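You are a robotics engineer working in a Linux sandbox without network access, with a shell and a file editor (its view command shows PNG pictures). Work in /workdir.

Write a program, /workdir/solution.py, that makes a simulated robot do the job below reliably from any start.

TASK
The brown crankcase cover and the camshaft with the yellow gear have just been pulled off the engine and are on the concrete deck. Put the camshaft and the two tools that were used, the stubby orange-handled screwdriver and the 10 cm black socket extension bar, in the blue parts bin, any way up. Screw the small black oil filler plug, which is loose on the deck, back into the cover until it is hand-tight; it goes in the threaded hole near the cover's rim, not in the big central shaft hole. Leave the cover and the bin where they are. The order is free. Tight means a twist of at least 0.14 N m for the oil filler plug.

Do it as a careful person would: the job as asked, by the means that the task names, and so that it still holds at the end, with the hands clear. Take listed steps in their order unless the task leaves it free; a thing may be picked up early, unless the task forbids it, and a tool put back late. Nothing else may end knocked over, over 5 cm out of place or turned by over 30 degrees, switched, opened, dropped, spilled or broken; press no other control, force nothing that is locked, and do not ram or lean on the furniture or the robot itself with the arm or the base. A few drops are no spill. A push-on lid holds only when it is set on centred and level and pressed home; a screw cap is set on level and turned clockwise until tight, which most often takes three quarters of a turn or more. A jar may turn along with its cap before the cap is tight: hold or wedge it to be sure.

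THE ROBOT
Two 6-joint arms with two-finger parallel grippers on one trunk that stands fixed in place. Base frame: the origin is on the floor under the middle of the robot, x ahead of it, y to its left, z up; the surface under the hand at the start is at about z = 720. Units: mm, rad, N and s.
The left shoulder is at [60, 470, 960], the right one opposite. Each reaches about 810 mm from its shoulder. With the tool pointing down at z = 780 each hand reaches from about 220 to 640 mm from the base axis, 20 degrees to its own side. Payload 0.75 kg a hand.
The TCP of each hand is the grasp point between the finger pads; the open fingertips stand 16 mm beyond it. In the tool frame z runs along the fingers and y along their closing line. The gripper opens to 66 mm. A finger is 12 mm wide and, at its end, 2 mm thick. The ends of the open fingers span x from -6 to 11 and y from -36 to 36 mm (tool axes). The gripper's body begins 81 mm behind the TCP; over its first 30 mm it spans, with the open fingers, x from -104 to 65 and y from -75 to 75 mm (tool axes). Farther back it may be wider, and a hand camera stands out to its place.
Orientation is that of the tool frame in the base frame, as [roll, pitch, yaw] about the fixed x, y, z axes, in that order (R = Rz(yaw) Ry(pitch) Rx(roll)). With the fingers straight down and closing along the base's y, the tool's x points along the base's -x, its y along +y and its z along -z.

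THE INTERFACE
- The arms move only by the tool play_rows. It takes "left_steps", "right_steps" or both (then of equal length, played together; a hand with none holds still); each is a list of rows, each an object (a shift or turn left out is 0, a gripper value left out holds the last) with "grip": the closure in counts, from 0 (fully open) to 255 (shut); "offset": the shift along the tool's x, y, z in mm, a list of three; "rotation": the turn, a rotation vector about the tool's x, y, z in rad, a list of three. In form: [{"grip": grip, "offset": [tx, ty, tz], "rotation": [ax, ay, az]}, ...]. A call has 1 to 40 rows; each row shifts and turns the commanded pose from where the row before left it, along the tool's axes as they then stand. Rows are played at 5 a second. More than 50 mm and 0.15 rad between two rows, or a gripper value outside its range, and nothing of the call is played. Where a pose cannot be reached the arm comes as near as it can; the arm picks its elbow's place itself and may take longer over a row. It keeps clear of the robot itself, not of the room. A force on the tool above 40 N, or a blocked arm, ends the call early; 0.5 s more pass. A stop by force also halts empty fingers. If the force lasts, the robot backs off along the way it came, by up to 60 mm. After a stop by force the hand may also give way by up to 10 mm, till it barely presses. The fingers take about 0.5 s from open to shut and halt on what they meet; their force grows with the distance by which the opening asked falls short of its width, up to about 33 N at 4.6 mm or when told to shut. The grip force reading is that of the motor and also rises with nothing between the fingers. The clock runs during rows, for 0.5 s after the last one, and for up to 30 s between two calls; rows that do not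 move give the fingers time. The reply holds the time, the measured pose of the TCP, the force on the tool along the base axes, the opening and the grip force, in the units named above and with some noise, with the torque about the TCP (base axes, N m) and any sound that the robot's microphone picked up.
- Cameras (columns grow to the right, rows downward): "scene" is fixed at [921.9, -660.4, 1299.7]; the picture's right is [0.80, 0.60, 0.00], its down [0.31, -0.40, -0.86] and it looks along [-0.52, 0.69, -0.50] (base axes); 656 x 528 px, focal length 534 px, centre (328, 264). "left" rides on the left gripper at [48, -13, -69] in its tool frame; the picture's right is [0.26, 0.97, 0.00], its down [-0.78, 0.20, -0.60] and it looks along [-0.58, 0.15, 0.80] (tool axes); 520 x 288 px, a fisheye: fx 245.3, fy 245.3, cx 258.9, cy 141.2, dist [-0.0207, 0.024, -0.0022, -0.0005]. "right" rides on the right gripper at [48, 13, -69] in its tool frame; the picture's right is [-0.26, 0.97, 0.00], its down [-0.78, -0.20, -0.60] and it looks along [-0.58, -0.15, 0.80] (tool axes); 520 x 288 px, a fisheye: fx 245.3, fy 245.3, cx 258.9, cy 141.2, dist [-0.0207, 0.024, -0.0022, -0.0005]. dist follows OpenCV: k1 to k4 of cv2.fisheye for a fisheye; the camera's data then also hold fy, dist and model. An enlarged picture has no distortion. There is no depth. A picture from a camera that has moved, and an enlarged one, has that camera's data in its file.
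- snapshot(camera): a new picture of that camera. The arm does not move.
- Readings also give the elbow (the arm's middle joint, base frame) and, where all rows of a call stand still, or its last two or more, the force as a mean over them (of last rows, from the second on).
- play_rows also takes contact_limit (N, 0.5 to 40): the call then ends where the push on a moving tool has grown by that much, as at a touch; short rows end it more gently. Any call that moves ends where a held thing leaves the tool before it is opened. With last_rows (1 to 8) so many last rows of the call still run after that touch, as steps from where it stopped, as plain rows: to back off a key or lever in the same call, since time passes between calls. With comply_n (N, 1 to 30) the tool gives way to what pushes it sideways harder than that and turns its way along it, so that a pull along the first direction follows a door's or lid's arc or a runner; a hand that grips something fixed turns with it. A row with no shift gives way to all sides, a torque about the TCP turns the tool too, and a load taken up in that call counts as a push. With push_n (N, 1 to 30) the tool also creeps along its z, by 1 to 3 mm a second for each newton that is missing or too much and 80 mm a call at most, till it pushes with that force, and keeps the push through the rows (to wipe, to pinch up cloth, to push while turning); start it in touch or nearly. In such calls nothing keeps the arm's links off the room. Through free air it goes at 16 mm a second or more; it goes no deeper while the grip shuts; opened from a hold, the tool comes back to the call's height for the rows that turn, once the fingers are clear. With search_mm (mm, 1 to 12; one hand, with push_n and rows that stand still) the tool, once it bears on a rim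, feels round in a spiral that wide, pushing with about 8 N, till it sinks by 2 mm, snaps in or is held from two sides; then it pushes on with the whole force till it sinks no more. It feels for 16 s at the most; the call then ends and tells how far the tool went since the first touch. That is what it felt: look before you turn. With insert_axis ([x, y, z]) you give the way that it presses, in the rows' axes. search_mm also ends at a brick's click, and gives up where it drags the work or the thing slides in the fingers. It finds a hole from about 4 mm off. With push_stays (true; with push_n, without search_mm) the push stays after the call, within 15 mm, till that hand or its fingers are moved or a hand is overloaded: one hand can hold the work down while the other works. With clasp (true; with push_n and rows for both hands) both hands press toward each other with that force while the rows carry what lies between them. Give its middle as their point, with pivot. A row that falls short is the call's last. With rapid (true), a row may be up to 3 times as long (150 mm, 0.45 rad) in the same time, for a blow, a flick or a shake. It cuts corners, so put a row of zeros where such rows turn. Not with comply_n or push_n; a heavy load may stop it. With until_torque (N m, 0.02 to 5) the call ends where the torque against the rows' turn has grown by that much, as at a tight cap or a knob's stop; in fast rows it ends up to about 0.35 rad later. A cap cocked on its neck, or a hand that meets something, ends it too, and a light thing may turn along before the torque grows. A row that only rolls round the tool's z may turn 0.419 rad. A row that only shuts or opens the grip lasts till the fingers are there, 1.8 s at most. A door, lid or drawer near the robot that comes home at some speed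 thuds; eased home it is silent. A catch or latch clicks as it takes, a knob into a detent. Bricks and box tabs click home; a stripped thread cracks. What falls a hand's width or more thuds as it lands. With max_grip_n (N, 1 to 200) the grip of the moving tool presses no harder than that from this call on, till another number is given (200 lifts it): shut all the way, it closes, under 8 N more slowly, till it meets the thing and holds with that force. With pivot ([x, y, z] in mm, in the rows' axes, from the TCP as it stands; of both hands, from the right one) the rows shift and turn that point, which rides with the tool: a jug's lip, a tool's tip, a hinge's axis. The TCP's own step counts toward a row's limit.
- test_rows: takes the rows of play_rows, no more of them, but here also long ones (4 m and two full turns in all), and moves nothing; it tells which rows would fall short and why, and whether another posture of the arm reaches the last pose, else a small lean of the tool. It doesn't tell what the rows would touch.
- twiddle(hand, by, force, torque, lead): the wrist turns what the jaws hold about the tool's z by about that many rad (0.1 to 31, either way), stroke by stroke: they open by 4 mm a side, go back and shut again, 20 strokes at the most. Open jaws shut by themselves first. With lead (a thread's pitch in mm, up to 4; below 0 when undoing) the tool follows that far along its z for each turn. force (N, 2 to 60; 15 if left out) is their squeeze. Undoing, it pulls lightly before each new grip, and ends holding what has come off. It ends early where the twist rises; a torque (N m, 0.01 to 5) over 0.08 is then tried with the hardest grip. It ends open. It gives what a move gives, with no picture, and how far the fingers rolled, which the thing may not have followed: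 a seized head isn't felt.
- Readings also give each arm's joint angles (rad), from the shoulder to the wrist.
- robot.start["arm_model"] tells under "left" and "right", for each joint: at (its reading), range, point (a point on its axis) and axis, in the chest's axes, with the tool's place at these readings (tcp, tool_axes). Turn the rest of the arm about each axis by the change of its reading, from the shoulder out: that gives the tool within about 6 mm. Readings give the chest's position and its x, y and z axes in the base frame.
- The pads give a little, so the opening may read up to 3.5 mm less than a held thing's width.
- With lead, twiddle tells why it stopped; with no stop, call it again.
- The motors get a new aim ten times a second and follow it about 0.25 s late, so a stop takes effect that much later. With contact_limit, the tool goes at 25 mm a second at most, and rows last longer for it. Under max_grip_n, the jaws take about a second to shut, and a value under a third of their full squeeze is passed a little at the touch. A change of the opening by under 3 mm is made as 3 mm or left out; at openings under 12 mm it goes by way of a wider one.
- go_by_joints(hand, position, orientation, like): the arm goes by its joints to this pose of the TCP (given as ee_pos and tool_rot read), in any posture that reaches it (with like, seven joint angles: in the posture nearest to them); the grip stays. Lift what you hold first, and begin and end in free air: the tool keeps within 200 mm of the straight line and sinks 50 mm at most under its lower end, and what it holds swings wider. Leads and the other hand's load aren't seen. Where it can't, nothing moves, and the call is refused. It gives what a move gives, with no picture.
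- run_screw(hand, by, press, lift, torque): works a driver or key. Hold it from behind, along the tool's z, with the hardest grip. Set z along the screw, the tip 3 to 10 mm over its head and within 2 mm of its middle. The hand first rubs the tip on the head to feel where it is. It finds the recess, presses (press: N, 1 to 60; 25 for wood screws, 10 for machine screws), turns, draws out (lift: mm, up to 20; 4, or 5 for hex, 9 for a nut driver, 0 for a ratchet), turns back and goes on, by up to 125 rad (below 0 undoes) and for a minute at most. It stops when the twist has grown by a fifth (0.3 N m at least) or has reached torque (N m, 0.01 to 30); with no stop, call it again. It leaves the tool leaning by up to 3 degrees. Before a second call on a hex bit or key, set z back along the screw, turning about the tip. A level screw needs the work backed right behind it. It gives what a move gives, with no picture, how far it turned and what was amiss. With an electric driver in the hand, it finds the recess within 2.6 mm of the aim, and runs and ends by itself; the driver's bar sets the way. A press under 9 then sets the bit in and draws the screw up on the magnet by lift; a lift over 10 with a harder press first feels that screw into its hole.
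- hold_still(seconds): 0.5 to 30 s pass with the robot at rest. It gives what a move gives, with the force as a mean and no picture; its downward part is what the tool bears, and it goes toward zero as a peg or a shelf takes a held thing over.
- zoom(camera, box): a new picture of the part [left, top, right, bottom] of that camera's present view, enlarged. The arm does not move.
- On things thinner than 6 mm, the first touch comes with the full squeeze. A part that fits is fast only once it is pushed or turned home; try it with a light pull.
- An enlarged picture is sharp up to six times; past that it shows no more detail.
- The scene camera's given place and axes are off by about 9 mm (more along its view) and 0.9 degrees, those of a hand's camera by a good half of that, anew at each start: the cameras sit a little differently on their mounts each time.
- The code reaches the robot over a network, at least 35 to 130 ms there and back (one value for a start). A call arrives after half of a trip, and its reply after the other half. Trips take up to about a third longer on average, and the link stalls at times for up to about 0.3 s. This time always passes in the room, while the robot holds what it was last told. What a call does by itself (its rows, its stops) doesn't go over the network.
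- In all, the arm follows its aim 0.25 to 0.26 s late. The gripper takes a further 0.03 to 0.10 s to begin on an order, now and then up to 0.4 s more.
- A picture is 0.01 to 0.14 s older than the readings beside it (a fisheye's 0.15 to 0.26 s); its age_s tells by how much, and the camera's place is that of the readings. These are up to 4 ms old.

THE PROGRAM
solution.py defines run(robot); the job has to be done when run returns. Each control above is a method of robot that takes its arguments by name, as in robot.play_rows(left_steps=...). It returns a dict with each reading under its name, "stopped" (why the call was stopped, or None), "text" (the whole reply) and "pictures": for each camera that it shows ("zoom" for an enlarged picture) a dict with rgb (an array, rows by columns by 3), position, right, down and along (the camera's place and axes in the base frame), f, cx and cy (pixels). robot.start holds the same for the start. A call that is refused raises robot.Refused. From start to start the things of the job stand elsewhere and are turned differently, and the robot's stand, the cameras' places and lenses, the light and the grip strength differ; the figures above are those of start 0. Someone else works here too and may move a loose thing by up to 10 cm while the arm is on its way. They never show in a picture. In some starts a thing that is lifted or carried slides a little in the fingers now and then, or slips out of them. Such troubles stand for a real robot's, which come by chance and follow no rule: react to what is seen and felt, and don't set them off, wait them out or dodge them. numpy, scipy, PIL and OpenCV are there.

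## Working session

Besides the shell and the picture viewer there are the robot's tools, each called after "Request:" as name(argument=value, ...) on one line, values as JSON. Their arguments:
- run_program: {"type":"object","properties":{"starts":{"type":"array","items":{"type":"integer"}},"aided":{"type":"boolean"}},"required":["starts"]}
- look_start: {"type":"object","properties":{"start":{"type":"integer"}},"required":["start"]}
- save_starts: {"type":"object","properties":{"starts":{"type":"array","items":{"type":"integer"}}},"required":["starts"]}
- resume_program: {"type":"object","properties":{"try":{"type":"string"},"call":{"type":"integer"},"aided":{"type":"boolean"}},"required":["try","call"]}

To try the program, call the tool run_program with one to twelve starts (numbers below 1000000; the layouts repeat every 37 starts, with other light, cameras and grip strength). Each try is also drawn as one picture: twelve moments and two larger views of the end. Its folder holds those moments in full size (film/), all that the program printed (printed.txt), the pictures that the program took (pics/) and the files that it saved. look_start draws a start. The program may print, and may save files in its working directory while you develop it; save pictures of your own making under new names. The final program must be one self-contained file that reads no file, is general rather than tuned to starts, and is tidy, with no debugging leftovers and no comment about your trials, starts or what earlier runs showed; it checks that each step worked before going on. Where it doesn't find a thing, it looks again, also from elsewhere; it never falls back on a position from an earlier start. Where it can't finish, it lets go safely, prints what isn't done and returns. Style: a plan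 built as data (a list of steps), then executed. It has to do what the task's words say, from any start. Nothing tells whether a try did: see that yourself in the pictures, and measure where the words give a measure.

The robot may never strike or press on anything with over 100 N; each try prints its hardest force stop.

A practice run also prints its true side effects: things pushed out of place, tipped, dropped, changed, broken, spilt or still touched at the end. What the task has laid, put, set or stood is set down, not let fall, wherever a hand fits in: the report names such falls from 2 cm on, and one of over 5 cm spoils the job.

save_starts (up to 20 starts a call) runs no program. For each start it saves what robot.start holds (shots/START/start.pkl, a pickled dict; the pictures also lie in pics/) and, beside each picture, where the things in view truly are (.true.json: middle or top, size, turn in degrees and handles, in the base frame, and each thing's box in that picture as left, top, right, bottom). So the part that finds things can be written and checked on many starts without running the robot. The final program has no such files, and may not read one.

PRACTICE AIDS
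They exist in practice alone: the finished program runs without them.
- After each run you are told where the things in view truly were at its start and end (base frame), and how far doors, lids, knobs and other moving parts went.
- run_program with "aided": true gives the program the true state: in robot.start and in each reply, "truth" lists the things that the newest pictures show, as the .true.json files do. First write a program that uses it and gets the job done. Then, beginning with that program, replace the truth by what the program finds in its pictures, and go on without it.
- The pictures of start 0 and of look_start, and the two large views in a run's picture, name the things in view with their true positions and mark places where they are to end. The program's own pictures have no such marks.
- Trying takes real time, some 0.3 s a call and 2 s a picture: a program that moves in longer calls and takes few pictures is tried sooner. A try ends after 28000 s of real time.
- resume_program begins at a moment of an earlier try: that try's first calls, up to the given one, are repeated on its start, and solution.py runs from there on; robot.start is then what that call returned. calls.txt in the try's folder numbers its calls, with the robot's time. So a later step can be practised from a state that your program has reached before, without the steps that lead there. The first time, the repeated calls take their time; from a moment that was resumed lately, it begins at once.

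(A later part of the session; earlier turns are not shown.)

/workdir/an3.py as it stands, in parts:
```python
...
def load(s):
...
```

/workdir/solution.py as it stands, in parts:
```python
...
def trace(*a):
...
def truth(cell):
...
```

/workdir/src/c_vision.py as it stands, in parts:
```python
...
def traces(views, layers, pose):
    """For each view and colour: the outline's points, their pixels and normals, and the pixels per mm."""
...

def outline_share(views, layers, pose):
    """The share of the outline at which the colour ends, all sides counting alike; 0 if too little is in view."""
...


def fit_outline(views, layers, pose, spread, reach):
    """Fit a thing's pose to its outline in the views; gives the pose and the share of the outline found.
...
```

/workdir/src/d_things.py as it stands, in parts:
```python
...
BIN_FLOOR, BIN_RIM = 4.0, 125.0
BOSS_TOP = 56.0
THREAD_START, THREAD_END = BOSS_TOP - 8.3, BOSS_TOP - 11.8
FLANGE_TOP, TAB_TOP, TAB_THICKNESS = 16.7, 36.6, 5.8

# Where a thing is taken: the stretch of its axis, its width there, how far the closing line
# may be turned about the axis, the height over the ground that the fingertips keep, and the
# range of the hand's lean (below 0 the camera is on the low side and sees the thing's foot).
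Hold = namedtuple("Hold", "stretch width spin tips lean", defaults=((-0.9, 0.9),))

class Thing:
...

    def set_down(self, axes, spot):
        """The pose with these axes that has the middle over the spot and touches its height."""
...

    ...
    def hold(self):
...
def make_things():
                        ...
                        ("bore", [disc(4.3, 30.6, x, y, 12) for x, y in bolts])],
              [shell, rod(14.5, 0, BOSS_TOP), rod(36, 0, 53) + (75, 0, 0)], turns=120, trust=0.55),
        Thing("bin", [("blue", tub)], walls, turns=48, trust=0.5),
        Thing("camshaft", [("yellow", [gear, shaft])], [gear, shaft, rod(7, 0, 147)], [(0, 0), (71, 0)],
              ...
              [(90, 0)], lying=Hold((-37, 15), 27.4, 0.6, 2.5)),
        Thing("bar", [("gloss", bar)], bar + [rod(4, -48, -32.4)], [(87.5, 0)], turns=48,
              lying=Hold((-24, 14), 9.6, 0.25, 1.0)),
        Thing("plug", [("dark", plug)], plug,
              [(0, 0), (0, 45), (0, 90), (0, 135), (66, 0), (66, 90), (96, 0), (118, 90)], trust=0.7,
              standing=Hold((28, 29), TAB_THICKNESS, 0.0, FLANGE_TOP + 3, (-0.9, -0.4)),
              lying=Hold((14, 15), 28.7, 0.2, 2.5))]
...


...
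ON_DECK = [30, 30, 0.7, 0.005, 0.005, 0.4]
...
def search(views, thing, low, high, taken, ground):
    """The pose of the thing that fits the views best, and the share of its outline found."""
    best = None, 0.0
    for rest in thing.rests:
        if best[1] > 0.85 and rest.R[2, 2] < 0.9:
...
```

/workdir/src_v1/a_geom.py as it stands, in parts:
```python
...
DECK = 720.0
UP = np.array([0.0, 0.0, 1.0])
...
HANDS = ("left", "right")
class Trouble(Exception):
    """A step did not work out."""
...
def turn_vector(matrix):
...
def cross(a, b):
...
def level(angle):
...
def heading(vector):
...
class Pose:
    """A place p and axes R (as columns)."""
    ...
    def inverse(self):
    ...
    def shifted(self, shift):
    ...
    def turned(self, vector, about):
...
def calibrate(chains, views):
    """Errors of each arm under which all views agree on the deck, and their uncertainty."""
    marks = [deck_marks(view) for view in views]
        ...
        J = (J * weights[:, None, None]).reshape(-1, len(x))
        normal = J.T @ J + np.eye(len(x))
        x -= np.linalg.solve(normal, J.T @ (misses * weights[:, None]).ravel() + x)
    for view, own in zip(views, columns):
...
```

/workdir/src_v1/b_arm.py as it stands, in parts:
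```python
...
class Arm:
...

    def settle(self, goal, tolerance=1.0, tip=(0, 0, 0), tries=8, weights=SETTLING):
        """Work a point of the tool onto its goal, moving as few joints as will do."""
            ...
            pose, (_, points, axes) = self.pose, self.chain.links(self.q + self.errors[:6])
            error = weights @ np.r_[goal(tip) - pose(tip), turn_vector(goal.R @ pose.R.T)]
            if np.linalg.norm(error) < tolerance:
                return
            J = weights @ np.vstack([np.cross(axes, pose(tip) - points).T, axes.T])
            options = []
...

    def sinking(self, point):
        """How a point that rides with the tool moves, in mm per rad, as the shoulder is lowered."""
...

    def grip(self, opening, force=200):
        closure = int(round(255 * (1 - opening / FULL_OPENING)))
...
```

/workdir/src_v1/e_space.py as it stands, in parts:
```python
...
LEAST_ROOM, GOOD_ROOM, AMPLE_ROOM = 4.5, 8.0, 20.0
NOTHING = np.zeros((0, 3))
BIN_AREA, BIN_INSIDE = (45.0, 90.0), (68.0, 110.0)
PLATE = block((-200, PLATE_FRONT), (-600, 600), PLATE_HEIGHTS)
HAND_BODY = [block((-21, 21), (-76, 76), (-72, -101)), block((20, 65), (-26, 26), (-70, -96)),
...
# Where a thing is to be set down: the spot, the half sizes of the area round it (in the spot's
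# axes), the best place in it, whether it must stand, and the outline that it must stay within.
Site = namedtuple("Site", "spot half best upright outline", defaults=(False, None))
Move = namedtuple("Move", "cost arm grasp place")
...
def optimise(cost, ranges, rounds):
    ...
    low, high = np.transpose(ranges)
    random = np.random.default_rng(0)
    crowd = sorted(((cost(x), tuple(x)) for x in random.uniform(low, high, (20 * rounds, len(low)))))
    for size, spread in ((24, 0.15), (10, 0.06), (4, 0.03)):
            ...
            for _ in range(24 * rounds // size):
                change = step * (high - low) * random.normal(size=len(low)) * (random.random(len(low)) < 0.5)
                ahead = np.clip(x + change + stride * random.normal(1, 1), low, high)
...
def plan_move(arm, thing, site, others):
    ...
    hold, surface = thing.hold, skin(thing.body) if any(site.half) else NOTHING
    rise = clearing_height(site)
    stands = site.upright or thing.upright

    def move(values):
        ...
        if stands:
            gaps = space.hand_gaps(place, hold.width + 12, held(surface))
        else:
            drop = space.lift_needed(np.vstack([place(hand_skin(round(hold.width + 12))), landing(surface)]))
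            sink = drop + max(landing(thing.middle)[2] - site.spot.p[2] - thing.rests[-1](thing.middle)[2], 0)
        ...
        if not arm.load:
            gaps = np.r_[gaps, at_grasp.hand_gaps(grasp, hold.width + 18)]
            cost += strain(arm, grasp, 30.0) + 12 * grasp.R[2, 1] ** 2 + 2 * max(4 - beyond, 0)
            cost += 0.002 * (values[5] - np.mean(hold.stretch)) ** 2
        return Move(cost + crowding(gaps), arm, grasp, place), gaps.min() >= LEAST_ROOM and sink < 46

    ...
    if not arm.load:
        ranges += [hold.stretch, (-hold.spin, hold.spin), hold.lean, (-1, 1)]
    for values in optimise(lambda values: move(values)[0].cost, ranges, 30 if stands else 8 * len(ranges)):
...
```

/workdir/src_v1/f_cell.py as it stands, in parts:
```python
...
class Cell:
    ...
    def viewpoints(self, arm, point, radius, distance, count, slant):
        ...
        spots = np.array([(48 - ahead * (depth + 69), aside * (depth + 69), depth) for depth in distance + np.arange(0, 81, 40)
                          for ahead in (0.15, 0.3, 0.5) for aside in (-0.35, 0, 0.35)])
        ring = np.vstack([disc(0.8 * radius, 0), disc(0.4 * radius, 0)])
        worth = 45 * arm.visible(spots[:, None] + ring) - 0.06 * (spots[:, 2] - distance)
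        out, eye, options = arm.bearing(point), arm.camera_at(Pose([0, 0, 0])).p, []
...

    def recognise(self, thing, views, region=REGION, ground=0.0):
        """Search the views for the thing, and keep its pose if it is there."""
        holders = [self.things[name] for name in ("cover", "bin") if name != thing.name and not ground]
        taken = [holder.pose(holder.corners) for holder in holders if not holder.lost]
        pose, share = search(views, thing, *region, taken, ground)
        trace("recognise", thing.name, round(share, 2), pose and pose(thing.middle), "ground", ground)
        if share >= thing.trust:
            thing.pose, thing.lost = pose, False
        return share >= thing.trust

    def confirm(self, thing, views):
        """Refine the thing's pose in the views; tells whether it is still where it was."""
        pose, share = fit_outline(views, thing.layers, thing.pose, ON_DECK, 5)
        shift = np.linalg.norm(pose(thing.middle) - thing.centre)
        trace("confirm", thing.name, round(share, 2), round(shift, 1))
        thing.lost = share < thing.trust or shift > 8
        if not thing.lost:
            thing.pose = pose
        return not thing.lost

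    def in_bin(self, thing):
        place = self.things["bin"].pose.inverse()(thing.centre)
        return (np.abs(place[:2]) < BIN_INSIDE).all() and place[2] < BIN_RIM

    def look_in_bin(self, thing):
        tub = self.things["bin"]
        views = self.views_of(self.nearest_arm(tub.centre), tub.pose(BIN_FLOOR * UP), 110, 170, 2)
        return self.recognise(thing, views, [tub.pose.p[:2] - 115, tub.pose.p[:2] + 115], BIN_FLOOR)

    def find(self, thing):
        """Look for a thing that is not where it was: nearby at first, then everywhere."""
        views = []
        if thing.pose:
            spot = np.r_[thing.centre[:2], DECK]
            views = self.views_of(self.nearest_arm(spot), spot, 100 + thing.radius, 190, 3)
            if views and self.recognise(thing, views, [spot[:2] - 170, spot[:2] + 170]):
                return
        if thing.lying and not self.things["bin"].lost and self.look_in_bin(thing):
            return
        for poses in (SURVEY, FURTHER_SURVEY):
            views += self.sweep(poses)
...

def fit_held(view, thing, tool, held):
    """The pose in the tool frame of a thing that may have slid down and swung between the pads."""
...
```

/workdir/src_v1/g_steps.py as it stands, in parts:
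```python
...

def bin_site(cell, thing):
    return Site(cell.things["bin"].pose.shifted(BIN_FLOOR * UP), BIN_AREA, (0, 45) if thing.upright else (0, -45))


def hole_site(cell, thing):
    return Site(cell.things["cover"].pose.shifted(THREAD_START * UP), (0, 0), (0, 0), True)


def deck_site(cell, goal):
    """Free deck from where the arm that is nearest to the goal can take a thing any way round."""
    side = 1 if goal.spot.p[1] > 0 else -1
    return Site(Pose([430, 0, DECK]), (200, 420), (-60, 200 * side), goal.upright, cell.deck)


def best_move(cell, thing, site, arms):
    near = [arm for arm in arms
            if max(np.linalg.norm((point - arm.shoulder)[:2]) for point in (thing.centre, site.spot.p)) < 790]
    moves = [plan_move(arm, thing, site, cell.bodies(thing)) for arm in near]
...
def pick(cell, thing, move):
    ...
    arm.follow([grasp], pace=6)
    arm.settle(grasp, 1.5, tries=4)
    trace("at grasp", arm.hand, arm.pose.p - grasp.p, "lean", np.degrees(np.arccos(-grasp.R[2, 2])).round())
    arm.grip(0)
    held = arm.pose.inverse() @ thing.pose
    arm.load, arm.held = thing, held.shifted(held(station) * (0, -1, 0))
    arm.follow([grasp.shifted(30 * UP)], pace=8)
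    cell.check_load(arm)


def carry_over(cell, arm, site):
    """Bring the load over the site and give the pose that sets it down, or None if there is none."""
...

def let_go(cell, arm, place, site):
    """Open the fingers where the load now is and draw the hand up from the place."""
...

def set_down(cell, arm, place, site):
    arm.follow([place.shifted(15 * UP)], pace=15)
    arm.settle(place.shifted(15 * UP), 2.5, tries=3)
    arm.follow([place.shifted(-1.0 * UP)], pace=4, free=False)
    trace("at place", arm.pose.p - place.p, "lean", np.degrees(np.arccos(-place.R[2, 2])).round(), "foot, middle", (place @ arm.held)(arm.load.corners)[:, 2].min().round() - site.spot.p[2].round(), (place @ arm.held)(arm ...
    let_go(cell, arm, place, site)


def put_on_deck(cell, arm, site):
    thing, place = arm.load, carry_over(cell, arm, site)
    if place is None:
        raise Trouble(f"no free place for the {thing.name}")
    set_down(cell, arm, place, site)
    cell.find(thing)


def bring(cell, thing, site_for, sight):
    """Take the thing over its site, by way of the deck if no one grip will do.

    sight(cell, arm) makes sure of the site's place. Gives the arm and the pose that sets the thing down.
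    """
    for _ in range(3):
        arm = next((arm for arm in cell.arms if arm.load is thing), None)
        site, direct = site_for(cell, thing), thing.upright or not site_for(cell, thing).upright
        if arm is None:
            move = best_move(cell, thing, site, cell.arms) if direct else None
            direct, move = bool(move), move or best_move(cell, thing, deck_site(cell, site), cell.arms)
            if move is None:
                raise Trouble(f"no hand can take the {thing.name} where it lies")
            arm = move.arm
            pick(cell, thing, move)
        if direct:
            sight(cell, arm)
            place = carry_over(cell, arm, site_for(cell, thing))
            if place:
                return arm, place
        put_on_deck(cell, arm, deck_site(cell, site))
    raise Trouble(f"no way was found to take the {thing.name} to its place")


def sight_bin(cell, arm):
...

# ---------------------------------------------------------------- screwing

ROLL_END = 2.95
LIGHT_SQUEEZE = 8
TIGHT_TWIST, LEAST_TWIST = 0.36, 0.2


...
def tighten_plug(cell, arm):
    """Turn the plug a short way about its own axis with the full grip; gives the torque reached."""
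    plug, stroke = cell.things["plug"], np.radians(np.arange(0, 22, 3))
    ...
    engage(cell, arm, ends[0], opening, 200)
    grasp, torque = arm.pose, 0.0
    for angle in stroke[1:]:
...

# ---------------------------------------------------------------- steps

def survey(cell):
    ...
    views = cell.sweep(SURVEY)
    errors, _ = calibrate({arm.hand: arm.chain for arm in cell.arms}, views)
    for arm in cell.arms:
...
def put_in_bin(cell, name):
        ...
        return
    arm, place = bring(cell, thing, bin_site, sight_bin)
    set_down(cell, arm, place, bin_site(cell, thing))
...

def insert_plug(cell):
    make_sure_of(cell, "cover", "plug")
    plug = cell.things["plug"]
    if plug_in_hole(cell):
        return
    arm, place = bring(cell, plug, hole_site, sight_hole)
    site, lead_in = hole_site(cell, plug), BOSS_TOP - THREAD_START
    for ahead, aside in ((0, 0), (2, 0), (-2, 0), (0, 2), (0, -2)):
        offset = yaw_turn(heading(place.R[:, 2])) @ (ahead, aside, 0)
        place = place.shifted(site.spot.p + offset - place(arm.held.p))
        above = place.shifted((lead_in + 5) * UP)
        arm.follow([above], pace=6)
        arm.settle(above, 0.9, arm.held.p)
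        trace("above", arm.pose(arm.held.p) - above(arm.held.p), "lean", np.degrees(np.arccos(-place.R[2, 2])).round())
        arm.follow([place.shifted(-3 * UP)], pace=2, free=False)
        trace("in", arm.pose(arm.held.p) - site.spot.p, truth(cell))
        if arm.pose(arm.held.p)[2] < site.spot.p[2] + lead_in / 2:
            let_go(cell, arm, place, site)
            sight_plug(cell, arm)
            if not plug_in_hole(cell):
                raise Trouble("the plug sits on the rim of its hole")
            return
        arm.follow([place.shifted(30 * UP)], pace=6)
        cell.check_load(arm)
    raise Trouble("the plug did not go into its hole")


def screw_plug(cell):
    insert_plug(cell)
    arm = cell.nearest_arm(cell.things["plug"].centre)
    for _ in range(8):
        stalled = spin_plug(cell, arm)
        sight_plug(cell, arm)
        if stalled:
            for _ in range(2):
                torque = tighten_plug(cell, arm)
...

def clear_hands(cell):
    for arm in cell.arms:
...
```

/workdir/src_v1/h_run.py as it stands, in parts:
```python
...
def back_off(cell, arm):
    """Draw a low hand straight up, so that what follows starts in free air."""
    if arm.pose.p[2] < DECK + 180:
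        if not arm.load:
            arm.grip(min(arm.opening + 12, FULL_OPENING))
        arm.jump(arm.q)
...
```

View /workdir/start0/pics/000_scene.png

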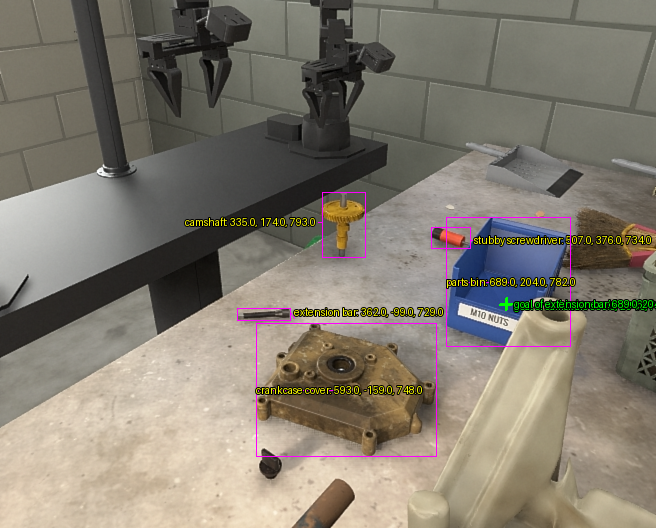

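```bash
cd /workdir && cut -c1-210 runs/017_start0/log.txt | head -150
```

```text
[45 41s] recognise cover 0.96 [ 579.7 -157.8  748.9] ground 0.0
[45 41s] recognise bin 0.95 [689.  207.5 782.4] ground 0.0
[45 41s] recognise camshaft 0.85 [334.4 174.9 793.1] ground 0.0
[45 41s] recognise screwdriver 0.82 [505.1 378.1 733.6] ground 0.0
[45 41s] recognise bar 0.98 [ 359.7 -100.6  726.9] ground 0.0
[45 41s] recognise plug 0.99 [ 601.7 -337.   738.6] ground 0.0
[45 41s] STEP survey the deck None
[50 82s] confirm bar 0.57 1.2
[50 82s] TROUBLE the bar is no longer where it was
[62 105s] recognise bar 0.78 [ 361.3 -100.3  726.2] ground 0.0
[67 134s] confirm bar 0.93 1.8
[70 138s] at grasp right [ 0.4 -0.3  0.2] lean 1.0
[74 142s] held bar 1.0 slid 2.0 w 9.2 [7.5 0.6 9.3]
[77 150s] held bar 0.92 slid 3.4 w 9.2 [8.7 0.1 7.3]
[79 154s] at place [0.2 1.6 3.8] lean 18.0 foot, middle 0.0 7.0
[92 174s] recognise bar 0.99 [367.4  59.4 726.5] ground 0.0
[97 194s] confirm bar 0.81 3.5
[101 199s] at grasp left [ 0.2 -1.3  0.4] lean 19.0
[105 203s] held bar 0.78 slid 29.9 w 9.2 [-14.1   1.5  24.3]
[109 215s] confirm bin 0.86 1.0
[113 228s] held bar 0.86 slid 0.7 w 9.0 [-14.    1.5  24.5]
[116 233s] at place [-0.1 -0.3 -0.5] lean 38.0 foot, middle 0.0 49.0
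[126 253s] recognise bar 0.84 [710.8 193.4 730.5] ground 4.0
[126 253s] STEP put the extension bar in the bin None
[130 267s] confirm screwdriver 0.81 0.7
[135 273s] at grasp left [-0.8  0.  -0.7] lean 14.0
[139 277s] held screwdriver 0.79 slid 1.7 w 27.0 [-27.4  -0.5  12.4]
[142 287s] confirm bin 0.86 0.4
[146 300s] held screwdriver 0.71 slid 1.7 w 27.0 [-27.6   0.7  12.3]
[148 305s] at place [-0.3 -0.9 -0.6] lean 37.0 foot, middle 0.0 43.0
[159 326s] recognise screwdriver 0.72 [670.8 238.4 737.4] ground 4.0
[159 326s] STEP put the screwdriver in the bin None
[163 339s] confirm camshaft 0.65 0.8
[166 343s] at grasp left [ 1.  -0.3 -0.3] lean 43.0
[170 347s] held camshaft 0.5 slid 1.4 w 13.1 [ 92.9  -1.5 101.5]
[174 359s] confirm bin 0.81 0.9
[177 368s] held camshaft 0.6 slid 1.2 w 13.1 [ 93.3  -1.7 102.1]
[179 372s] at place [-0.1 -1.7 -0.7] lean 43.0 foot, middle 0.0 74.0
[189 389s] recognise camshaft 0.65 [687.9 210.1 797.2] ground 4.0
[189 389s] STEP put the camshaft in the bin None
[194 404s] confirm plug 0.9 0.5
[198 409s] at grasp right [-0.8  0.3 -0.7] lean 23.0
[202 413s] held plug 1.0 slid 1.0 w 5.8 [13.1  1.  34.9]
[211 430s] hole 0.97 [ 0.9  0.7 -1.9]
[214 439s] held plug 0.82 slid 3.4 w 5.8 [14.   1.3 37.8]
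[223 449s] above [ 0.2 -0.1 -1.3] lean 22.0
[224 452s] in [ 1.1  0.2 10.5] | cra 593,-159,748 y15 t0 | oil 530,-219,794 y-63 t3 
[227 455s] held plug 0.86 slid 0.5 w 5.8 [13.7  1.3 37.7]
[236 465s] above [-0.2 -0.8 -1. ] lean 22.0
[237 467s] in [ 3.1 -1.8 10.6] | cra 593,-159,748 y15 t0 | oil 532,-221,795 y-63 t3 
[240 470s] held plug 0.83 slid 0.6 w 5.8 [13.8  1.4 38. ]
[241 472s] above [-0.3 -0.7 -0.2] lean 22.0
[242 475s] in [-0.6  0.5  1.9] | cra 593,-159,748 y15 t0 | oil 528,-218,786 y-63 t0 
[255 493s] plug 0.8 height 4.7 yaw 116.0 [-1.   1.  48.9] | cra 593,-159,748 y15 t0 | oil 528,-218,786 y-63 t0 
[255 493s] STEP set the filler plug in its hole None
[260 501s] engaged [-0.1 -0.3 -0.4] lean 0.0
[262 504s]   spin -1.1 tw -0.02 w 6.1 [0.5 0.  0.6] | cra 593,-158,748 y15 t0 | oil 529,-218,787 y-86 t0 
[263 506s]   spin -0.7 tw 0.01 w 6.1 [0.6 0.  1. ] | cra 593,-158,748 y15 t0 | oil 529,-218,787 y-108 t0 
[264 507s]   spin -0.3 tw 0.0 w 6.1 [0.6 0.  1.2] | cra 593,-158,748 y15 t0 | oil 529,-218,787 y-131 t1 
[265 508s]   spin 0.0 tw -0.01 w 6.1 [0.8 0.  1.6] | cra 593,-158,748 y15 t0 | oil 529,-218,788 y-153 t1 
[266 510s]   spin 0.4 tw 0.04 w 6.1 [ 1.  -0.1  2.2] | cra 593,-158,748 y15 t0 | oil 529,-218,788 y-176 t1 
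[267 511s]   spin 0.8 tw 0.01 w 6.1 [ 1.1 -0.1  2.6] | cra 593,-158,748 y15 t0 | oil 529,-218,789 y162 t1 
[268 513s]   spin 1.2 tw 0.03 w 6.1 [0.8 0.3 2.8] | cra 593,-158,748 y15 t0 | oil 529,-217,789 y140 t1 
[269 514s]   spin 1.6 tw -0.01 w 6.1 [0.8 0.2 3. ] | cra 594,-158,748 y15 t0 | oil 529,-217,789 y117 t1 
[270 516s]   spin 2.0 tw -0.0 w 6.1 [0.8 0.1 3.2] | cra 594,-158,748 y15 t0 | oil 529,-217,789 y95 t1 
[271 517s]   spin 2.4 tw 0.01 w 6.1 [ 0.8 -0.1  3.3] | cra 594,-158,748 y15 t0 | oil 529,-217,790 y73 t0 
[272 518s]   spin 2.8 tw 0.02 w 6.1 [0.8 0.  3.5] | cra 594,-158,748 y15 t0 | oil 530,-217,790 y50 t0 
[283 536s] plug 0.93 height 4.5 yaw 49.0 [ 1.2  0.3 48.7] | cra 594,-158,748 y15 t0 | oil 529,-218,786 y51 t0 
[287 544s] engaged [-0.4 -0.2 -0.6] lean 0.0
[289 547s]   spin 0.0 tw 0.05 w 6.1 [ 0.1 -0.1 -0.1] | cra 594,-158,748 y15 t0 | oil 529,-218,786 y28 t0 
[290 549s]   spin 0.4 tw 0.13 w 6.1 [ 0.1 -0.3 -0.2] | cra 594,-158,748 y15 t0 | oil 529,-218,786 y6 t0 
[291 550s]   spin 0.8 tw 0.11 w 6.1 [ 0.1 -0.4 -0.3] | cra 594,-158,748 y15 t0 | oil 529,-218,786 y-17 t0 
[292 552s]   spin 1.2 tw 0.09 w 6.1 [-0.  -0.4 -0.4] | cra 594,-158,748 y15 t0 | oil 529,-218,785 y-39 t0 
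[293 553s]   spin 1.6 tw 0.07 w 6.1 [-0.  -0.5 -0.5] | cra 594,-158,748 y15 t0 | oil 529,-218,785 y-61 t0 
[294 554s]   spin 2.0 tw 0.08 w 6.1 [-0.2 -0.7 -0.7] | cra 594,-158,748 y15 t0 | oil 529,-218,785 y-84 t0 
[295 556s]   spin 2.4 tw 0.06 w 6.1 [-0.5 -0.7 -0.8] | cra 594,-158,748 y15 t0 | oil 529,-218,785 y-106 t0 
[296 557s]   spin 2.8 tw 0.11 w 6.1 [-0.5 -0.6 -0.9] | cra 594,-158,748 y15 t0 | oil 529,-218,785 y-129 t0 
[307 575s] plug 0.91 height 3.5 yaw 50.0 [-0.  -0.  47.7] | cra 594,-158,748 y15 t0 | oil 529,-218,785 y-129 t0 
[312 584s] engaged [-0.5  0.1 -0.5] lean 0.0
[314 586s]   spin 0.0 tw 0.06 w 6.1 [ 0.2 -0.3 -0.1] | cra 593,-158,748 y15 t0 | oil 529,-218,785 y-153 t0 
[315 588s]   spin 0.4 tw 0.05 w 6.1 [ 0.2 -0.5 -0.4] | cra 593,-158,748 y15 t0 | oil 529,-218,785 y-175 t0 
[316 589s]   spin 0.8 tw 0.01 w 6.1 [ 0.2 -0.8 -0.5] | cra 593,-158,748 y15 t0 | oil 529,-218,785 y163 t0 
[317 591s]   spin 1.2 tw 0.02 w 6.1 [ 0.2 -1.2 -0.5] | cra 593,-158,748 y15 t0 | oil 529,-218,784 y140 t0 
[318 592s]   spin 1.6 tw 0.07 w 6.1 [-0.  -1.4 -0.7] | cra 593,-158,748 y15 t0 | oil 529,-218,784 y118 t0 
[319 594s]   spin 2.0 tw 0.12 w 6.1 [-0.4 -1.4 -0.7] | cra 593,-158,748 y15 t0 | oil 529,-218,784 y96 t0 
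[320 595s]   spin 2.4 tw 0.07 w 6.1 [-0.9 -1.3 -1. ] | cra 593,-158,748 y15 t0 | oil 529,-218,784 y73 t0 
[321 597s]   spin 2.8 tw 0.05 w 6.1 [-1.2 -1.2 -1.2] | cra 593,-158,748 y15 t0 | oil 529,-218,784 y51 t0 
[332 614s] plug 0.92 height 3.1 yaw 50.0 [-0.9  0.2 47.3] | cra 593,-158,748 y15 t0 | oil 529,-218,784 y51 t0 
[340 626s] engaged [-0.4 -0.3  0.7] lean 0.0
[342 629s]   spin 0.0 tw 0.03 w 6.1 [-0.1  0.1  0.2] | cra 593,-158,748 y15 t0 | oil 528,-217,784 y27 t0 
[343 630s]   spin 0.4 tw 0.09 w 6.1 [-0.2  0.4  0.3] | cra 593,-158,748 y15 t0 | oil 528,-217,784 y5 t0 
[344 632s]   spin 0.8 tw 0.04 w 6.1 [-0.3  0.8  0.3] | cra 593,-158,748 y15 t0 | oil 528,-217,784 y-17 t0 
[345 633s]   spin 1.2 tw 0.05 w 6.1 [-0.5  1.   0.4] | cra 593,-158,749 y15 t0 | oil 528,-217,784 y-39 t0 
[346 635s]   spin 1.6 tw 0.0 w 6.1 [-0.6  1.2  0.5] | cra 593,-158,749 y15 t0 | oil 528,-217,785 y-61 t0 
[347 636s]   spin 2.0 tw 0.06 w 6.1 [-0.6  1.3  0.7] | cra 593,-158,749 y15 t0 | oil 528,-217,785 y-84 t0 
[348 638s]   spin 2.4 tw 0.0 w 6.1 [-0.7  1.2  0.7] | cra 592,-158,749 y15 t0 | oil 527,-217,785 y-106 t0 
[349 639s]   spin 2.8 tw 0.05 w 6.1 [-0.8  1.2  0.7] | cra 592,-158,749 y14 t1 | oil 527,-217,785 y-128 t0 
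[360 656s] plug 0.93 height 1.4 yaw 50.0 [-1.8  0.4 45.6] | cra 592,-158,748 y14 t0 | oil 527,-217,783 y-128 t0 
[364 664s] engaged [ 0.1 -0.7  0.5] lean 0.0
[366 667s]   spin 0.0 tw 0.05 w 6.1 [ 0.  -0.1 -0.1] | cra 592,-158,748 y14 t0 | oil 527,-217,783 y-152 t0 
[367 669s]   spin 0.4 tw 0.03 w 6.1 [ 0.  -0.2 -0.2] | cra 592,-158,748 y14 t0 | oil 527,-217,783 y-174 t0 
[368 670s]   spin 0.8 tw 0.06 w 6.1 [ 0.  -0.3 -0.3] | cra 592,-158,748 y14 t0 | oil 527,-217,783 y164 t0 
[369 672s]   spin 1.2 tw 0.09 w 6.1 [-0.1 -0.4 -0.4] | cra 592,-158,748 y14 t0 | oil 527,-217,782 y142 t0 
[370 673s]   spin 1.6 tw 0.04 w 6.1 [-0.1 -0.8 -0.7] | cra 592,-158,748 y14 t0 | oil 527,-217,782 y119 t0 
[371 674s]   spin 2.0 tw 0.04 w 6.1 [-0.2 -0.8 -0.8] | cra 592,-158,748 y14 t0 | oil 527,-217,782 y97 t0 
[372 676s]   spin 2.4 tw 0.08 w 6.1 [-0.3 -0.9 -0.9] | cra 592,-158,748 y14 t0 | oil 527,-217,782 y74 t0 
[373 677s]   spin 2.7 tw 0.26 w 6.5 [-0.5 -0.7 -1. ] | cra 592,-158,748 y14 t0 | oil 527,-217,782 y55 t0 
[384 695s] plug 0.94 height 0.9 yaw 53.0 [-0.   0.1 45.1] | cra 592,-158,748 y14 t0 | oil 527,-217,782 y55 t0 
[388 703s] engaged [-0.1 -0.1  0.1] lean 0.0
[390 706s]   spin -0.0 tw 0.14 w 10.9 [-0.1 -1.  -0. ] | cra 592,-158,748 y14 t0 | oil 527,-217,782 y50 t0 
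[391 708s]   spin 0.4 tw 0.43 w 16.8 [-1.8  0.1 -0.6] | cra 593,-157,748 y14 t0 | oil 527,-216,782 y50 t0 
[402 722s] plug 0.95 height 0.7 yaw 48.0 [ 0.4  1.8 44.9] | cra 593,-157,748 y14 t0 | oil 527,-215,782 y50 t0 
[410 735s] engaged [2.2 0.5 3.1] lean 6.0
[413 738s]   tighten 3.0 [-0.4 -0.2 -1.1] T 0.5 M [0.15, -0.11, 0.51] w 6.1 | cra 594,-158,748 y14 t0 | oil 528,-216,782 y50 t0 
[424 754s] plug 0.95 height 0.9 yaw 48.0 [ 0.5 -0.6 45.1] | cra 594,-158,748 y14 t0 | oil 528,-216,782 y50 t0 
[424 754s] STEP screw the filler plug tight None
[425 760s] STEP move the hands clear None
```

```bash
cd /workdir && rm -rf src_v2 && cp -r src src_v2 && python3 - <<'EOF'
import re
def sub(f,a,b,n=1):
    s=open(f).read(); assert s.count(a)>=1,(f,a); assert n!=1 or s.count(a)==1,(f,a,s.count(a)); open(f,'w').write(s.replace(a,b))
def between(f,a,b,new):
    s=open(f).read(); i=s.index(a); j=s.index(b,i) if b else len(s); open(f,'w').write(s[:i]+new+s[j:])
# geometry / arm
f='src/a_geom.py'
sub(f,'"""Errors of each arm under which all views agree on the deck, and their uncertainty."""','"""Errors of each arm under which all views agree on the deck; the views get their true poses."""')
sub(f,'''        normal = J.T @ J + np.eye(len(x))
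        x -= np.linalg.solve(normal, J.T''','''        x -= np.linalg.solve(J.T @ J + np.eye(len(x)), J.T''')
between(f,'    doubt = ',None,'    return dict(zip(HANDS, (x * spread)[:2 * count].reshape(2, -1)))\n')
f='src/b_arm.py'
between(f,'    def sinking(','    def grip(','')
sub(f,', tries=8, weights=SETTLING):',', tries=4):'); sub(f,'error = weights @','error = SETTLING @'); sub(f,'J = weights @','J = SETTLING @')
# vision
f='src/c_vision.py'
sub(f,'''def outline_share(''','''def in_view(views, layers, pose):
    """Tell whether the views show enough of the outline's place to judge by."""
    return sum(len(points) for _, _, points, *_ in traces(views, layers, pose)) >= 30


def outline_share(''')
f='src/d_things.py'
sub(f,'''# may be turned about the axis, the height over the ground that the fingertips keep, and the
# range of the hand's lean (below 0 the camera is on the low side and sees the thing's foot).
Hold = namedtuple("Hold", "stretch width spin tips lean", defaults=((-0.9, 0.9),))''','''# may be turned about the axis, the height over the ground that the fingertips keep, and the
# greatest lean that is welcome (below 0 the camera is on the low side and sees the thing's foot).
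Hold = namedtuple("Hold", "stretch width spin tips lean", defaults=(1.0,))''')
sub(f,'FLANGE_TOP + 3, (-0.9, -0.4))','FLANGE_TOP + 3, -0.4)')
sub(f,'turns=120, trust=0.55','turns=120, trust=0.65'); sub(f,'turns=48, trust=0.5)','turns=48, trust=0.65)')
sub(f,'[(87.5, 0)], turns=48,','[(87.5, 0)], turns=48, trust=0.8,'); sub(f,'(118, 90)], trust=0.7,','(118, 90)], trust=0.75,')
sub(f,'FLANGE_TOP, TAB_TOP, TAB_THICKNESS = 16.7, 36.6, 5.8','FLANGE_TOP, TAB_THICKNESS = 16.7, 5.8')
f='src/e_space.py'
sub(f,'''# axes), the best place in it, whether it must stand, and the outline that it must stay within.
Site = namedtuple("Site", "spot half best upright outline", defaults=(False, None))''','''# axes), the best place in it, whether it must stand, and the thing that takes it or else the
# outline on the deck that it must stay within.
Site = namedtuple("Site", "spot half best upright holder outline", defaults=(False, None, None))''')
sub(f,'    random = np.random.default_rng(0)\n','')
s=open(f).read().replace('random.uniform','CHANCE.uniform').replace('random.normal','CHANCE.normal').replace('random.random','CHANCE.random'); open(f,'w').write(s)
sub(f,'NOTHING = np.zeros((0, 3))\n','NOTHING = np.zeros((0, 3))\nCHANCE = np.random.default_rng(0)\n')
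sub(f,'''    rise = clearing_height(site)
''','''    rise, width = clearing_height(site), arm.opening if arm.load else hold.width
''')
sub(f,'space.hand_gaps(place, hold.width + 12,','space.hand_gaps(place, width + 12,'); sub(f,'hand_skin(round(hold.width + 12))','hand_skin(round(width + 12))'); sub(f,'at_grasp.hand_gaps(grasp, hold.width + 18)','at_grasp.hand_gaps(grasp, width + 18)')
sub(f,'cost += 0.002 * (values[5] - np.mean(hold.stretch)) ** 2','cost += 0.002 * (values[5] - np.mean(hold.stretch)) ** 2 + 25 * np.clip(values[7] - hold.lean, 0, 0.4)')
sub(f,'(-hold.spin, hold.spin), hold.lean, (-1, 1)]','(-hold.spin, hold.spin), (-0.9, 0.9), (-1, 1)]')
sub(f,'and sink < 46','and sink < 42')
f='src/f_cell.py'
sub(f,'for aside in (-0.35, 0, 0.35)])','for aside in (-0.7, -0.35, 0, 0.35, 0.7)])')
sub(f,'- 0.06 * (spots[:, 2] - distance)','- 0.06 * (np.linalg.norm(spots, axis=1) - distance)')
between(f,'    def recognise(','def fit_held(','''    def recognise(self, thing, views, region=REGION, ground=0.0):
        """Search the views for the thing and keep its pose if it is there; a doubtful find gets a closer look."""
        holders = [self.things[name] for name in ("cover", "bin") if name != thing.name and not ground]
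        taken = [holder.pose(holder.corners) for holder in holders if not holder.lost]
        pose, share = search(views, thing, *region, taken, ground)
        trace("recognise", thing.name, round(share, 2), pose and pose(thing.middle), "ground", ground)
        trust = thing.trust * (0.75 if ground else 1.0)
        if 0.6 * trust < share < trust and not ground:
            centre = pose(thing.middle)
            views = self.views_of(self.nearest_arm(centre), centre, thing.radius + 20, 150, 3, slant=0.45)
            pose, share = search(views, thing, centre[:2] - 40, centre[:2] + 40, taken, ground)
            trace("closer", thing.name, round(share, 2), pose and pose(thing.middle))
        if share >= trust:
            thing.pose, thing.lost = pose, False
        return share >= trust

    def confirm(self, thing, views, layers=None):
        """Refine the thing's pose in the views; tells whether it is still where it was."""
        pose, share = fit_outline(views, layers or thing.layers, thing.pose, ON_DECK, 5)
        shift = np.linalg.norm(pose(thing.middle) - thing.centre)
        trace("confirm", thing.name, round(share, 2), pose(thing.middle) - thing.centre)
        thing.lost = share < 0.8 * thing.trust or shift > 8
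        if not thing.lost:
            thing.pose = pose
        return not thing.lost

    def in_bin(self, thing):
        place = self.things["bin"].pose.inverse()(thing.centre)
        return (np.abs(place[:2]) < BIN_INSIDE).all() and place[2] < BIN_RIM

    def look_in_bin(self, thing):
        tub = self.things["bin"]
        views = self.views_of(self.nearest_arm(tub.centre), tub.pose(BIN_FLOOR * UP), 110, 170, 2)
        return self.recognise(thing, views, [tub.pose.p[:2] - 115, tub.pose.p[:2] + 115], BIN_FLOOR)

    def find(self, thing):
        """Look for a thing that is not where it was: nearby at first, then everywhere."""
        thing.lost, views = True, []
        if thing.pose:
            spot = np.r_[thing.centre[:2], DECK]
            views = self.views_of(self.nearest_arm(spot), spot, 100 + thing.radius, 190, 3, slant=0.45)
            if self.recognise(thing, views, [spot[:2] - 170, spot[:2] + 170]):
                return
        if thing.lying and not self.things["bin"].lost and self.look_in_bin(thing):
            return
        for poses in (SURVEY, FURTHER_SURVEY):
            views += self.sweep(poses)
            if self.recognise(thing, views):
                return
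        raise Trouble(f"the {thing.name} was not found")

    def feel_load(self, arm):
        """Tell whether the hand still holds its load; if not, that is lost somewhere below it."""
        self.rest()
        if arm.load and arm.opening < 2.5:
            thing, arm.load = arm.load, None
            thing.pose, thing.lost = thing.set_down(thing.rests[-1].R, np.r_[arm.pose.p[:2], DECK]), True
        return arm.load is not None

    def check_load(self, arm):
        """Make sure of the load; of one that stands, measure how it sits and tell how far it has slid."""
        thing = arm.load
        if not self.feel_load(arm):
            raise Trouble(f"the {thing.name} is not in the hand")
        if not thing.upright:
            return 0.0
        view = arm.look(arm.pose(arm.held(thing.middle)), thing.radius + 15, at_load=True)
        held, share = fit_held(view, thing, arm.pose, arm.held)
        slid = np.linalg.norm(held(thing.corners) - arm.held(thing.corners), axis=1).max()
        trace("held", thing.name, round(share, 2), "slid", round(slid, 1), "w", arm.opening, held.p)
        if share < 0.45:
            return 0.0
        thing.pose, arm.held = thing.pose @ arm.held.inverse() @ held, held
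        return slid


''')
f='src/d_things.py'
sub(f,'''    best = None, 0.0
    for rest in thing.rests:''','''    best = None, 0.0
    for rest in thing.rests if views else []:''')
f='src/g_steps.py'
between(f,'def bin_site(','def best_move(','''def bin_site(cell, thing):
    tub = cell.things["bin"]
    return Site(tub.pose.shifted(BIN_FLOOR * UP), BIN_AREA, (0, 45) if thing.upright else (0, -45), False, tub)


def hole_site(cell, thing):
    cover = cell.things["cover"]
    return Site(cover.pose.shifted(THREAD_START * UP), (0, 0), (0, 0), True, cover)


def deck_site(cell, goal):
    """Free deck from where the arm that is nearest to the goal can take a thing any way round."""
    side = 1 if goal.spot.p[1] > 0 else -1
    return Site(Pose([430, 0, DECK]), (200, 420), (-60, 200 * side), goal.upright, None, cell.deck)


''')
sub(f,'''    arm.grip(0)
    held = arm.pose.inverse() @ thing.pose
''','''    arm.grip(0)
    if abs(arm.opening - width) > 5:
        thing.lost = True
        arm.grip(width + 18)
        raise Trouble(f"the fingers did not close on the {thing.name} as planned")
    held = arm.pose.inverse() @ thing.pose
''')
sub(f,'arm.settle(grasp, 1.5, tries=4)','arm.settle(grasp, 1.5)')
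between(f,'def carry_over(','def let_go(','''def mouth_of(holder):
    """The layer, middle and radius of what takes a thing: the bin, or the cover's filler hole."""
    points = holder.pose(np.vstack(holder.layers[0][1]))
    return holder.layers[:1], points.mean(0), np.linalg.norm(points - points.mean(0), axis=1).max()


def glance(cell, arm, holder):
    """Tell whether the holder is in its place, as far as the hand sees it from where it is."""
    layers, middle, radius = mouth_of(holder)
    views = [arm.look(middle, radius + 15)]
    return not in_view(views, layers, holder.pose) or cell.confirm(holder, views, layers)


def sight(cell, arm, holder):
    """Measure the holder's place from several sides."""
    for _ in range(2):
        layers, middle, radius = mouth_of(holder)
        if cell.confirm(holder, cell.views_of(arm, middle, radius + 7, 70 + 0.55 * radius, 3), layers):
            return
        cell.find(holder)
    raise Trouble(f"the {holder.name} could not be measured")


def carry_over(cell, arm, site_for):
    """Bring the load over its site and give the pose that sets it down, or None if there is none."""
    thing, sighted = arm.load, False
    for _ in range(5):
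        site = site_for(cell, thing)
        move = best_move(cell, thing, site, [arm])
        if move is None:
            return None
        cell.travel(arm, move.place.shifted(clearing_height(site) * UP))
        foot = (move.place @ arm.held)(thing.corners)[:, 2].min()
        slid = cell.check_load(arm)
        if site.holder and not sighted and not glance(cell, arm, site.holder):
            sight(cell, arm, site.holder)
            sighted = True
        elif slid < 4:
            sag = foot - (move.place @ arm.held)(thing.corners)[:, 2].min()
            return move.place.shifted(site_for(cell, thing).spot.p - site.spot.p + sag * UP)
    raise Trouble(f"the {thing.name} keeps sliding in the fingers")


''')
between(f,'def set_down(','# ---------------------------------------------------------------- screwing','''def set_down(cell, arm, place, site):
    """Lower the load till it bears on the site, as far as the hand has room, and let go of it."""
    spare = Space(cell.bodies()).hand_gaps(place, arm.opening + 13).min() - LEAST_ROOM
    arm.follow([place.shifted(15 * UP)], pace=15)
    arm.settle(place.shifted(15 * UP), 2.5, tries=3)
    arm.follow([place.shifted(-np.clip(spare, 1, 2 if arm.load.upright else 6) * UP)], pace=4, free=False)
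    trace("at place", arm.pose.p - place.p, "spare", round(spare), "lean", np.degrees(np.arccos(-place.R[2, 2])).round(), "foot, middle", (place @ arm.held)(arm.load.corners)[:, 2].min().round() - site.spot.p[2].round(), (place @ arm.held)(arm.load.middle)[2].round() - site.spot.p[2].round())
    let_go(cell, arm, place, site)


def put_on_deck(cell, arm, site):
    thing, place = arm.load, carry_over(cell, arm, lambda *_: site)
    if place is None:
        raise Trouble(f"no free place for the {thing.name}")
    set_down(cell, arm, place, site)
    cell.find(thing)


def bring(cell, thing, site_for):
    """Take the thing over its site, by way of the deck if no one grip will do.

    Gives the arm and the pose that sets the thing down.
    """
    for _ in range(3):
        arm = next((arm for arm in cell.arms if arm.load is thing), None)
        site = site_for(cell, thing)
        direct = thing.upright or not site.upright
        if arm is None:
            move = best_move(cell, thing, site, cell.arms) if direct else None
            direct, move = bool(move), move or best_move(cell, thing, deck_site(cell, site), cell.arms)
            if move is None:
                raise Trouble(f"no hand can take the {thing.name} where it lies")
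            arm = move.arm
            pick(cell, thing, move)
        cell.make_way(arm)
        place = carry_over(cell, arm, site_for) if direct else None
        if place:
            return arm, place
        put_on_deck(cell, arm, deck_site(cell, site))
    raise Trouble(f"no way was found to take the {thing.name} to its place")


''')
sub(f,'''ROLL_END = 2.95
''','''# The plug's foot enters the hole by one edge, is pushed to the wall and righted. For each stage:
# its tilt, its place toward the low edge and over the rim, and the pace.
ENTRY = [(0.21, -2.5, 6, 8), (0.21, -2.5, -1, 2), (0.21, 4, -4, 1.5), (0.0, 0, -10, 5)]
ENTRY_WAYS = np.radians([90, -90, 135, -135, 180, 45, -45, 0])
ROLL_END = 2.95
''')
sub(f,'TIGHT_TWIST, LEAST_TWIST = 0.36, 0.2\n','''TIGHT_TWIST, STEADY_TWIST, LEAST_TWIST = 0.36, 0.26, 0.2
SEATED = 2.0


def enter_hole(cell, arm, place, way):
    """Slip the held plug into the hole with its low edge this way; gives the last pose if it went in."""
    foot, rim = arm.held.p, cell.things["cover"].pose(BOSS_TOP * UP)
    upright = place.turned(cross((place @ arm.held).R[:, 2], UP), place(foot))
    low, poses = level(heading(place.R[:, 2]) + way), []
    for tilt, along, up, _ in ENTRY:
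        spot = rim + along * low + up * UP
        poses.append(upright.shifted(spot - upright(foot)).turned(tilt * cross(UP, low), spot))
    space = Space(cell.bodies())
    if any(arm.joints_for(pose) is None or space.hand_gaps(pose, arm.opening).min() < 3 for pose in poses):
        return None
    arm.follow(poses[:1], ENTRY[0][3])
    arm.settle(poses[0], 1.0, foot)
    for pose, stage in zip(poses[1:], ENTRY[1:]):
        arm.follow([pose], stage[3], free=False)
    trace("entry", np.degrees(way), arm.pose(foot) - rim, "lean", np.degrees(np.arccos(-place.R[2, 2])).round(), truth(cell))
    if arm.pose(foot)[2] < rim[2] - 4:
        return poses[-1]
    arm.follow([poses[-1].shifted(32 * UP)], pace=5)
    cell.check_load(arm)
    if not glance(cell, arm, cell.things["cover"]):
        raise Trouble("the filler hole is not where it was")
    return None
''')
between(f,'    grasp, torque = arm.pose, 0.0','# ---------------------------------------------------------------- steps','''    grasp, torques = arm.pose, [0.0, 0.0]
    for angle in stroke[1:]:
        arm.follow([grasp.turned(-angle * UP, plug.pose.p)], pace=5, free=False)
        cell.rest()
        torques.append(arm.twist / -grasp.R[2, 2])
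        trace("  tighten", np.degrees(angle).round(), np.degrees(turn_vector(arm.pose.R @ grasp.R.T)), "T", round(torques[-1], 2), "M", arm.reading("moment"), "w", arm.opening, truth(cell))
        tight = torques[-1] > TIGHT_TWIST or min(torques[-3:]) > STEADY_TWIST
        if tight:
            break
    disengage(arm, opening)
    return tight, torques[-1]


''')
sub(f,'with the full grip; gives the torque reached."""','with the full grip; tells if it is tight, and the torque."""')
sub(f,'errors, _ = calibrate','errors = calibrate')
sub(f,'bring(cell, thing, bin_site, sight_bin)','bring(cell, thing, bin_site)')
between(f,'def insert_plug(','def clear_hands(','''def insert_plug(cell):
    make_sure_of(cell, "cover", "plug")
    plug, cover = cell.things["plug"], cell.things["cover"]
    if plug_in_hole(cell):
        return
    holder = next((arm for arm in cell.arms if arm.load is plug), None)
    sight(cell, holder or cell.nearest_arm(cover.pose.p), cover)
    arm, place = bring(cell, plug, hole_site)
    for way in ENTRY_WAYS:
        home = enter_hole(cell, arm, place, way)
        if home:
            let_go(cell, arm, home, hole_site(cell, plug))
            sight_plug(cell, arm)
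            if not plug_in_hole(cell):
                raise Trouble("the plug sits on the rim of its hole")
            return
    raise Trouble("the plug did not go into its hole")


def screw_plug(cell):
    insert_plug(cell)
    arm = cell.nearest_arm(cell.things["plug"].centre)
    for _ in range(8):
        stalled = spin_plug(cell, arm)
        sight_plug(cell, arm)
        for _ in range(2 if stalled else 0):
            tight, torque = tighten_plug(cell, arm)
            if sight_plug(cell, arm) < SEATED and tight:
                return
            if torque < LEAST_TWIST:
                break
    raise Trouble("the plug did not come tight")


''')
f='src/h_run.py'
sub(f,'''    if arm.pose.p[2] < DECK + 180:
        if not arm.load:
''','''    loaded = cell.feel_load(arm)
    if arm.pose.p[2] < DECK + 180:
        if not loaded:
''')
EOF
./b.sh x_none && python3 -c "
import solution"
```

```text
(no output)
```

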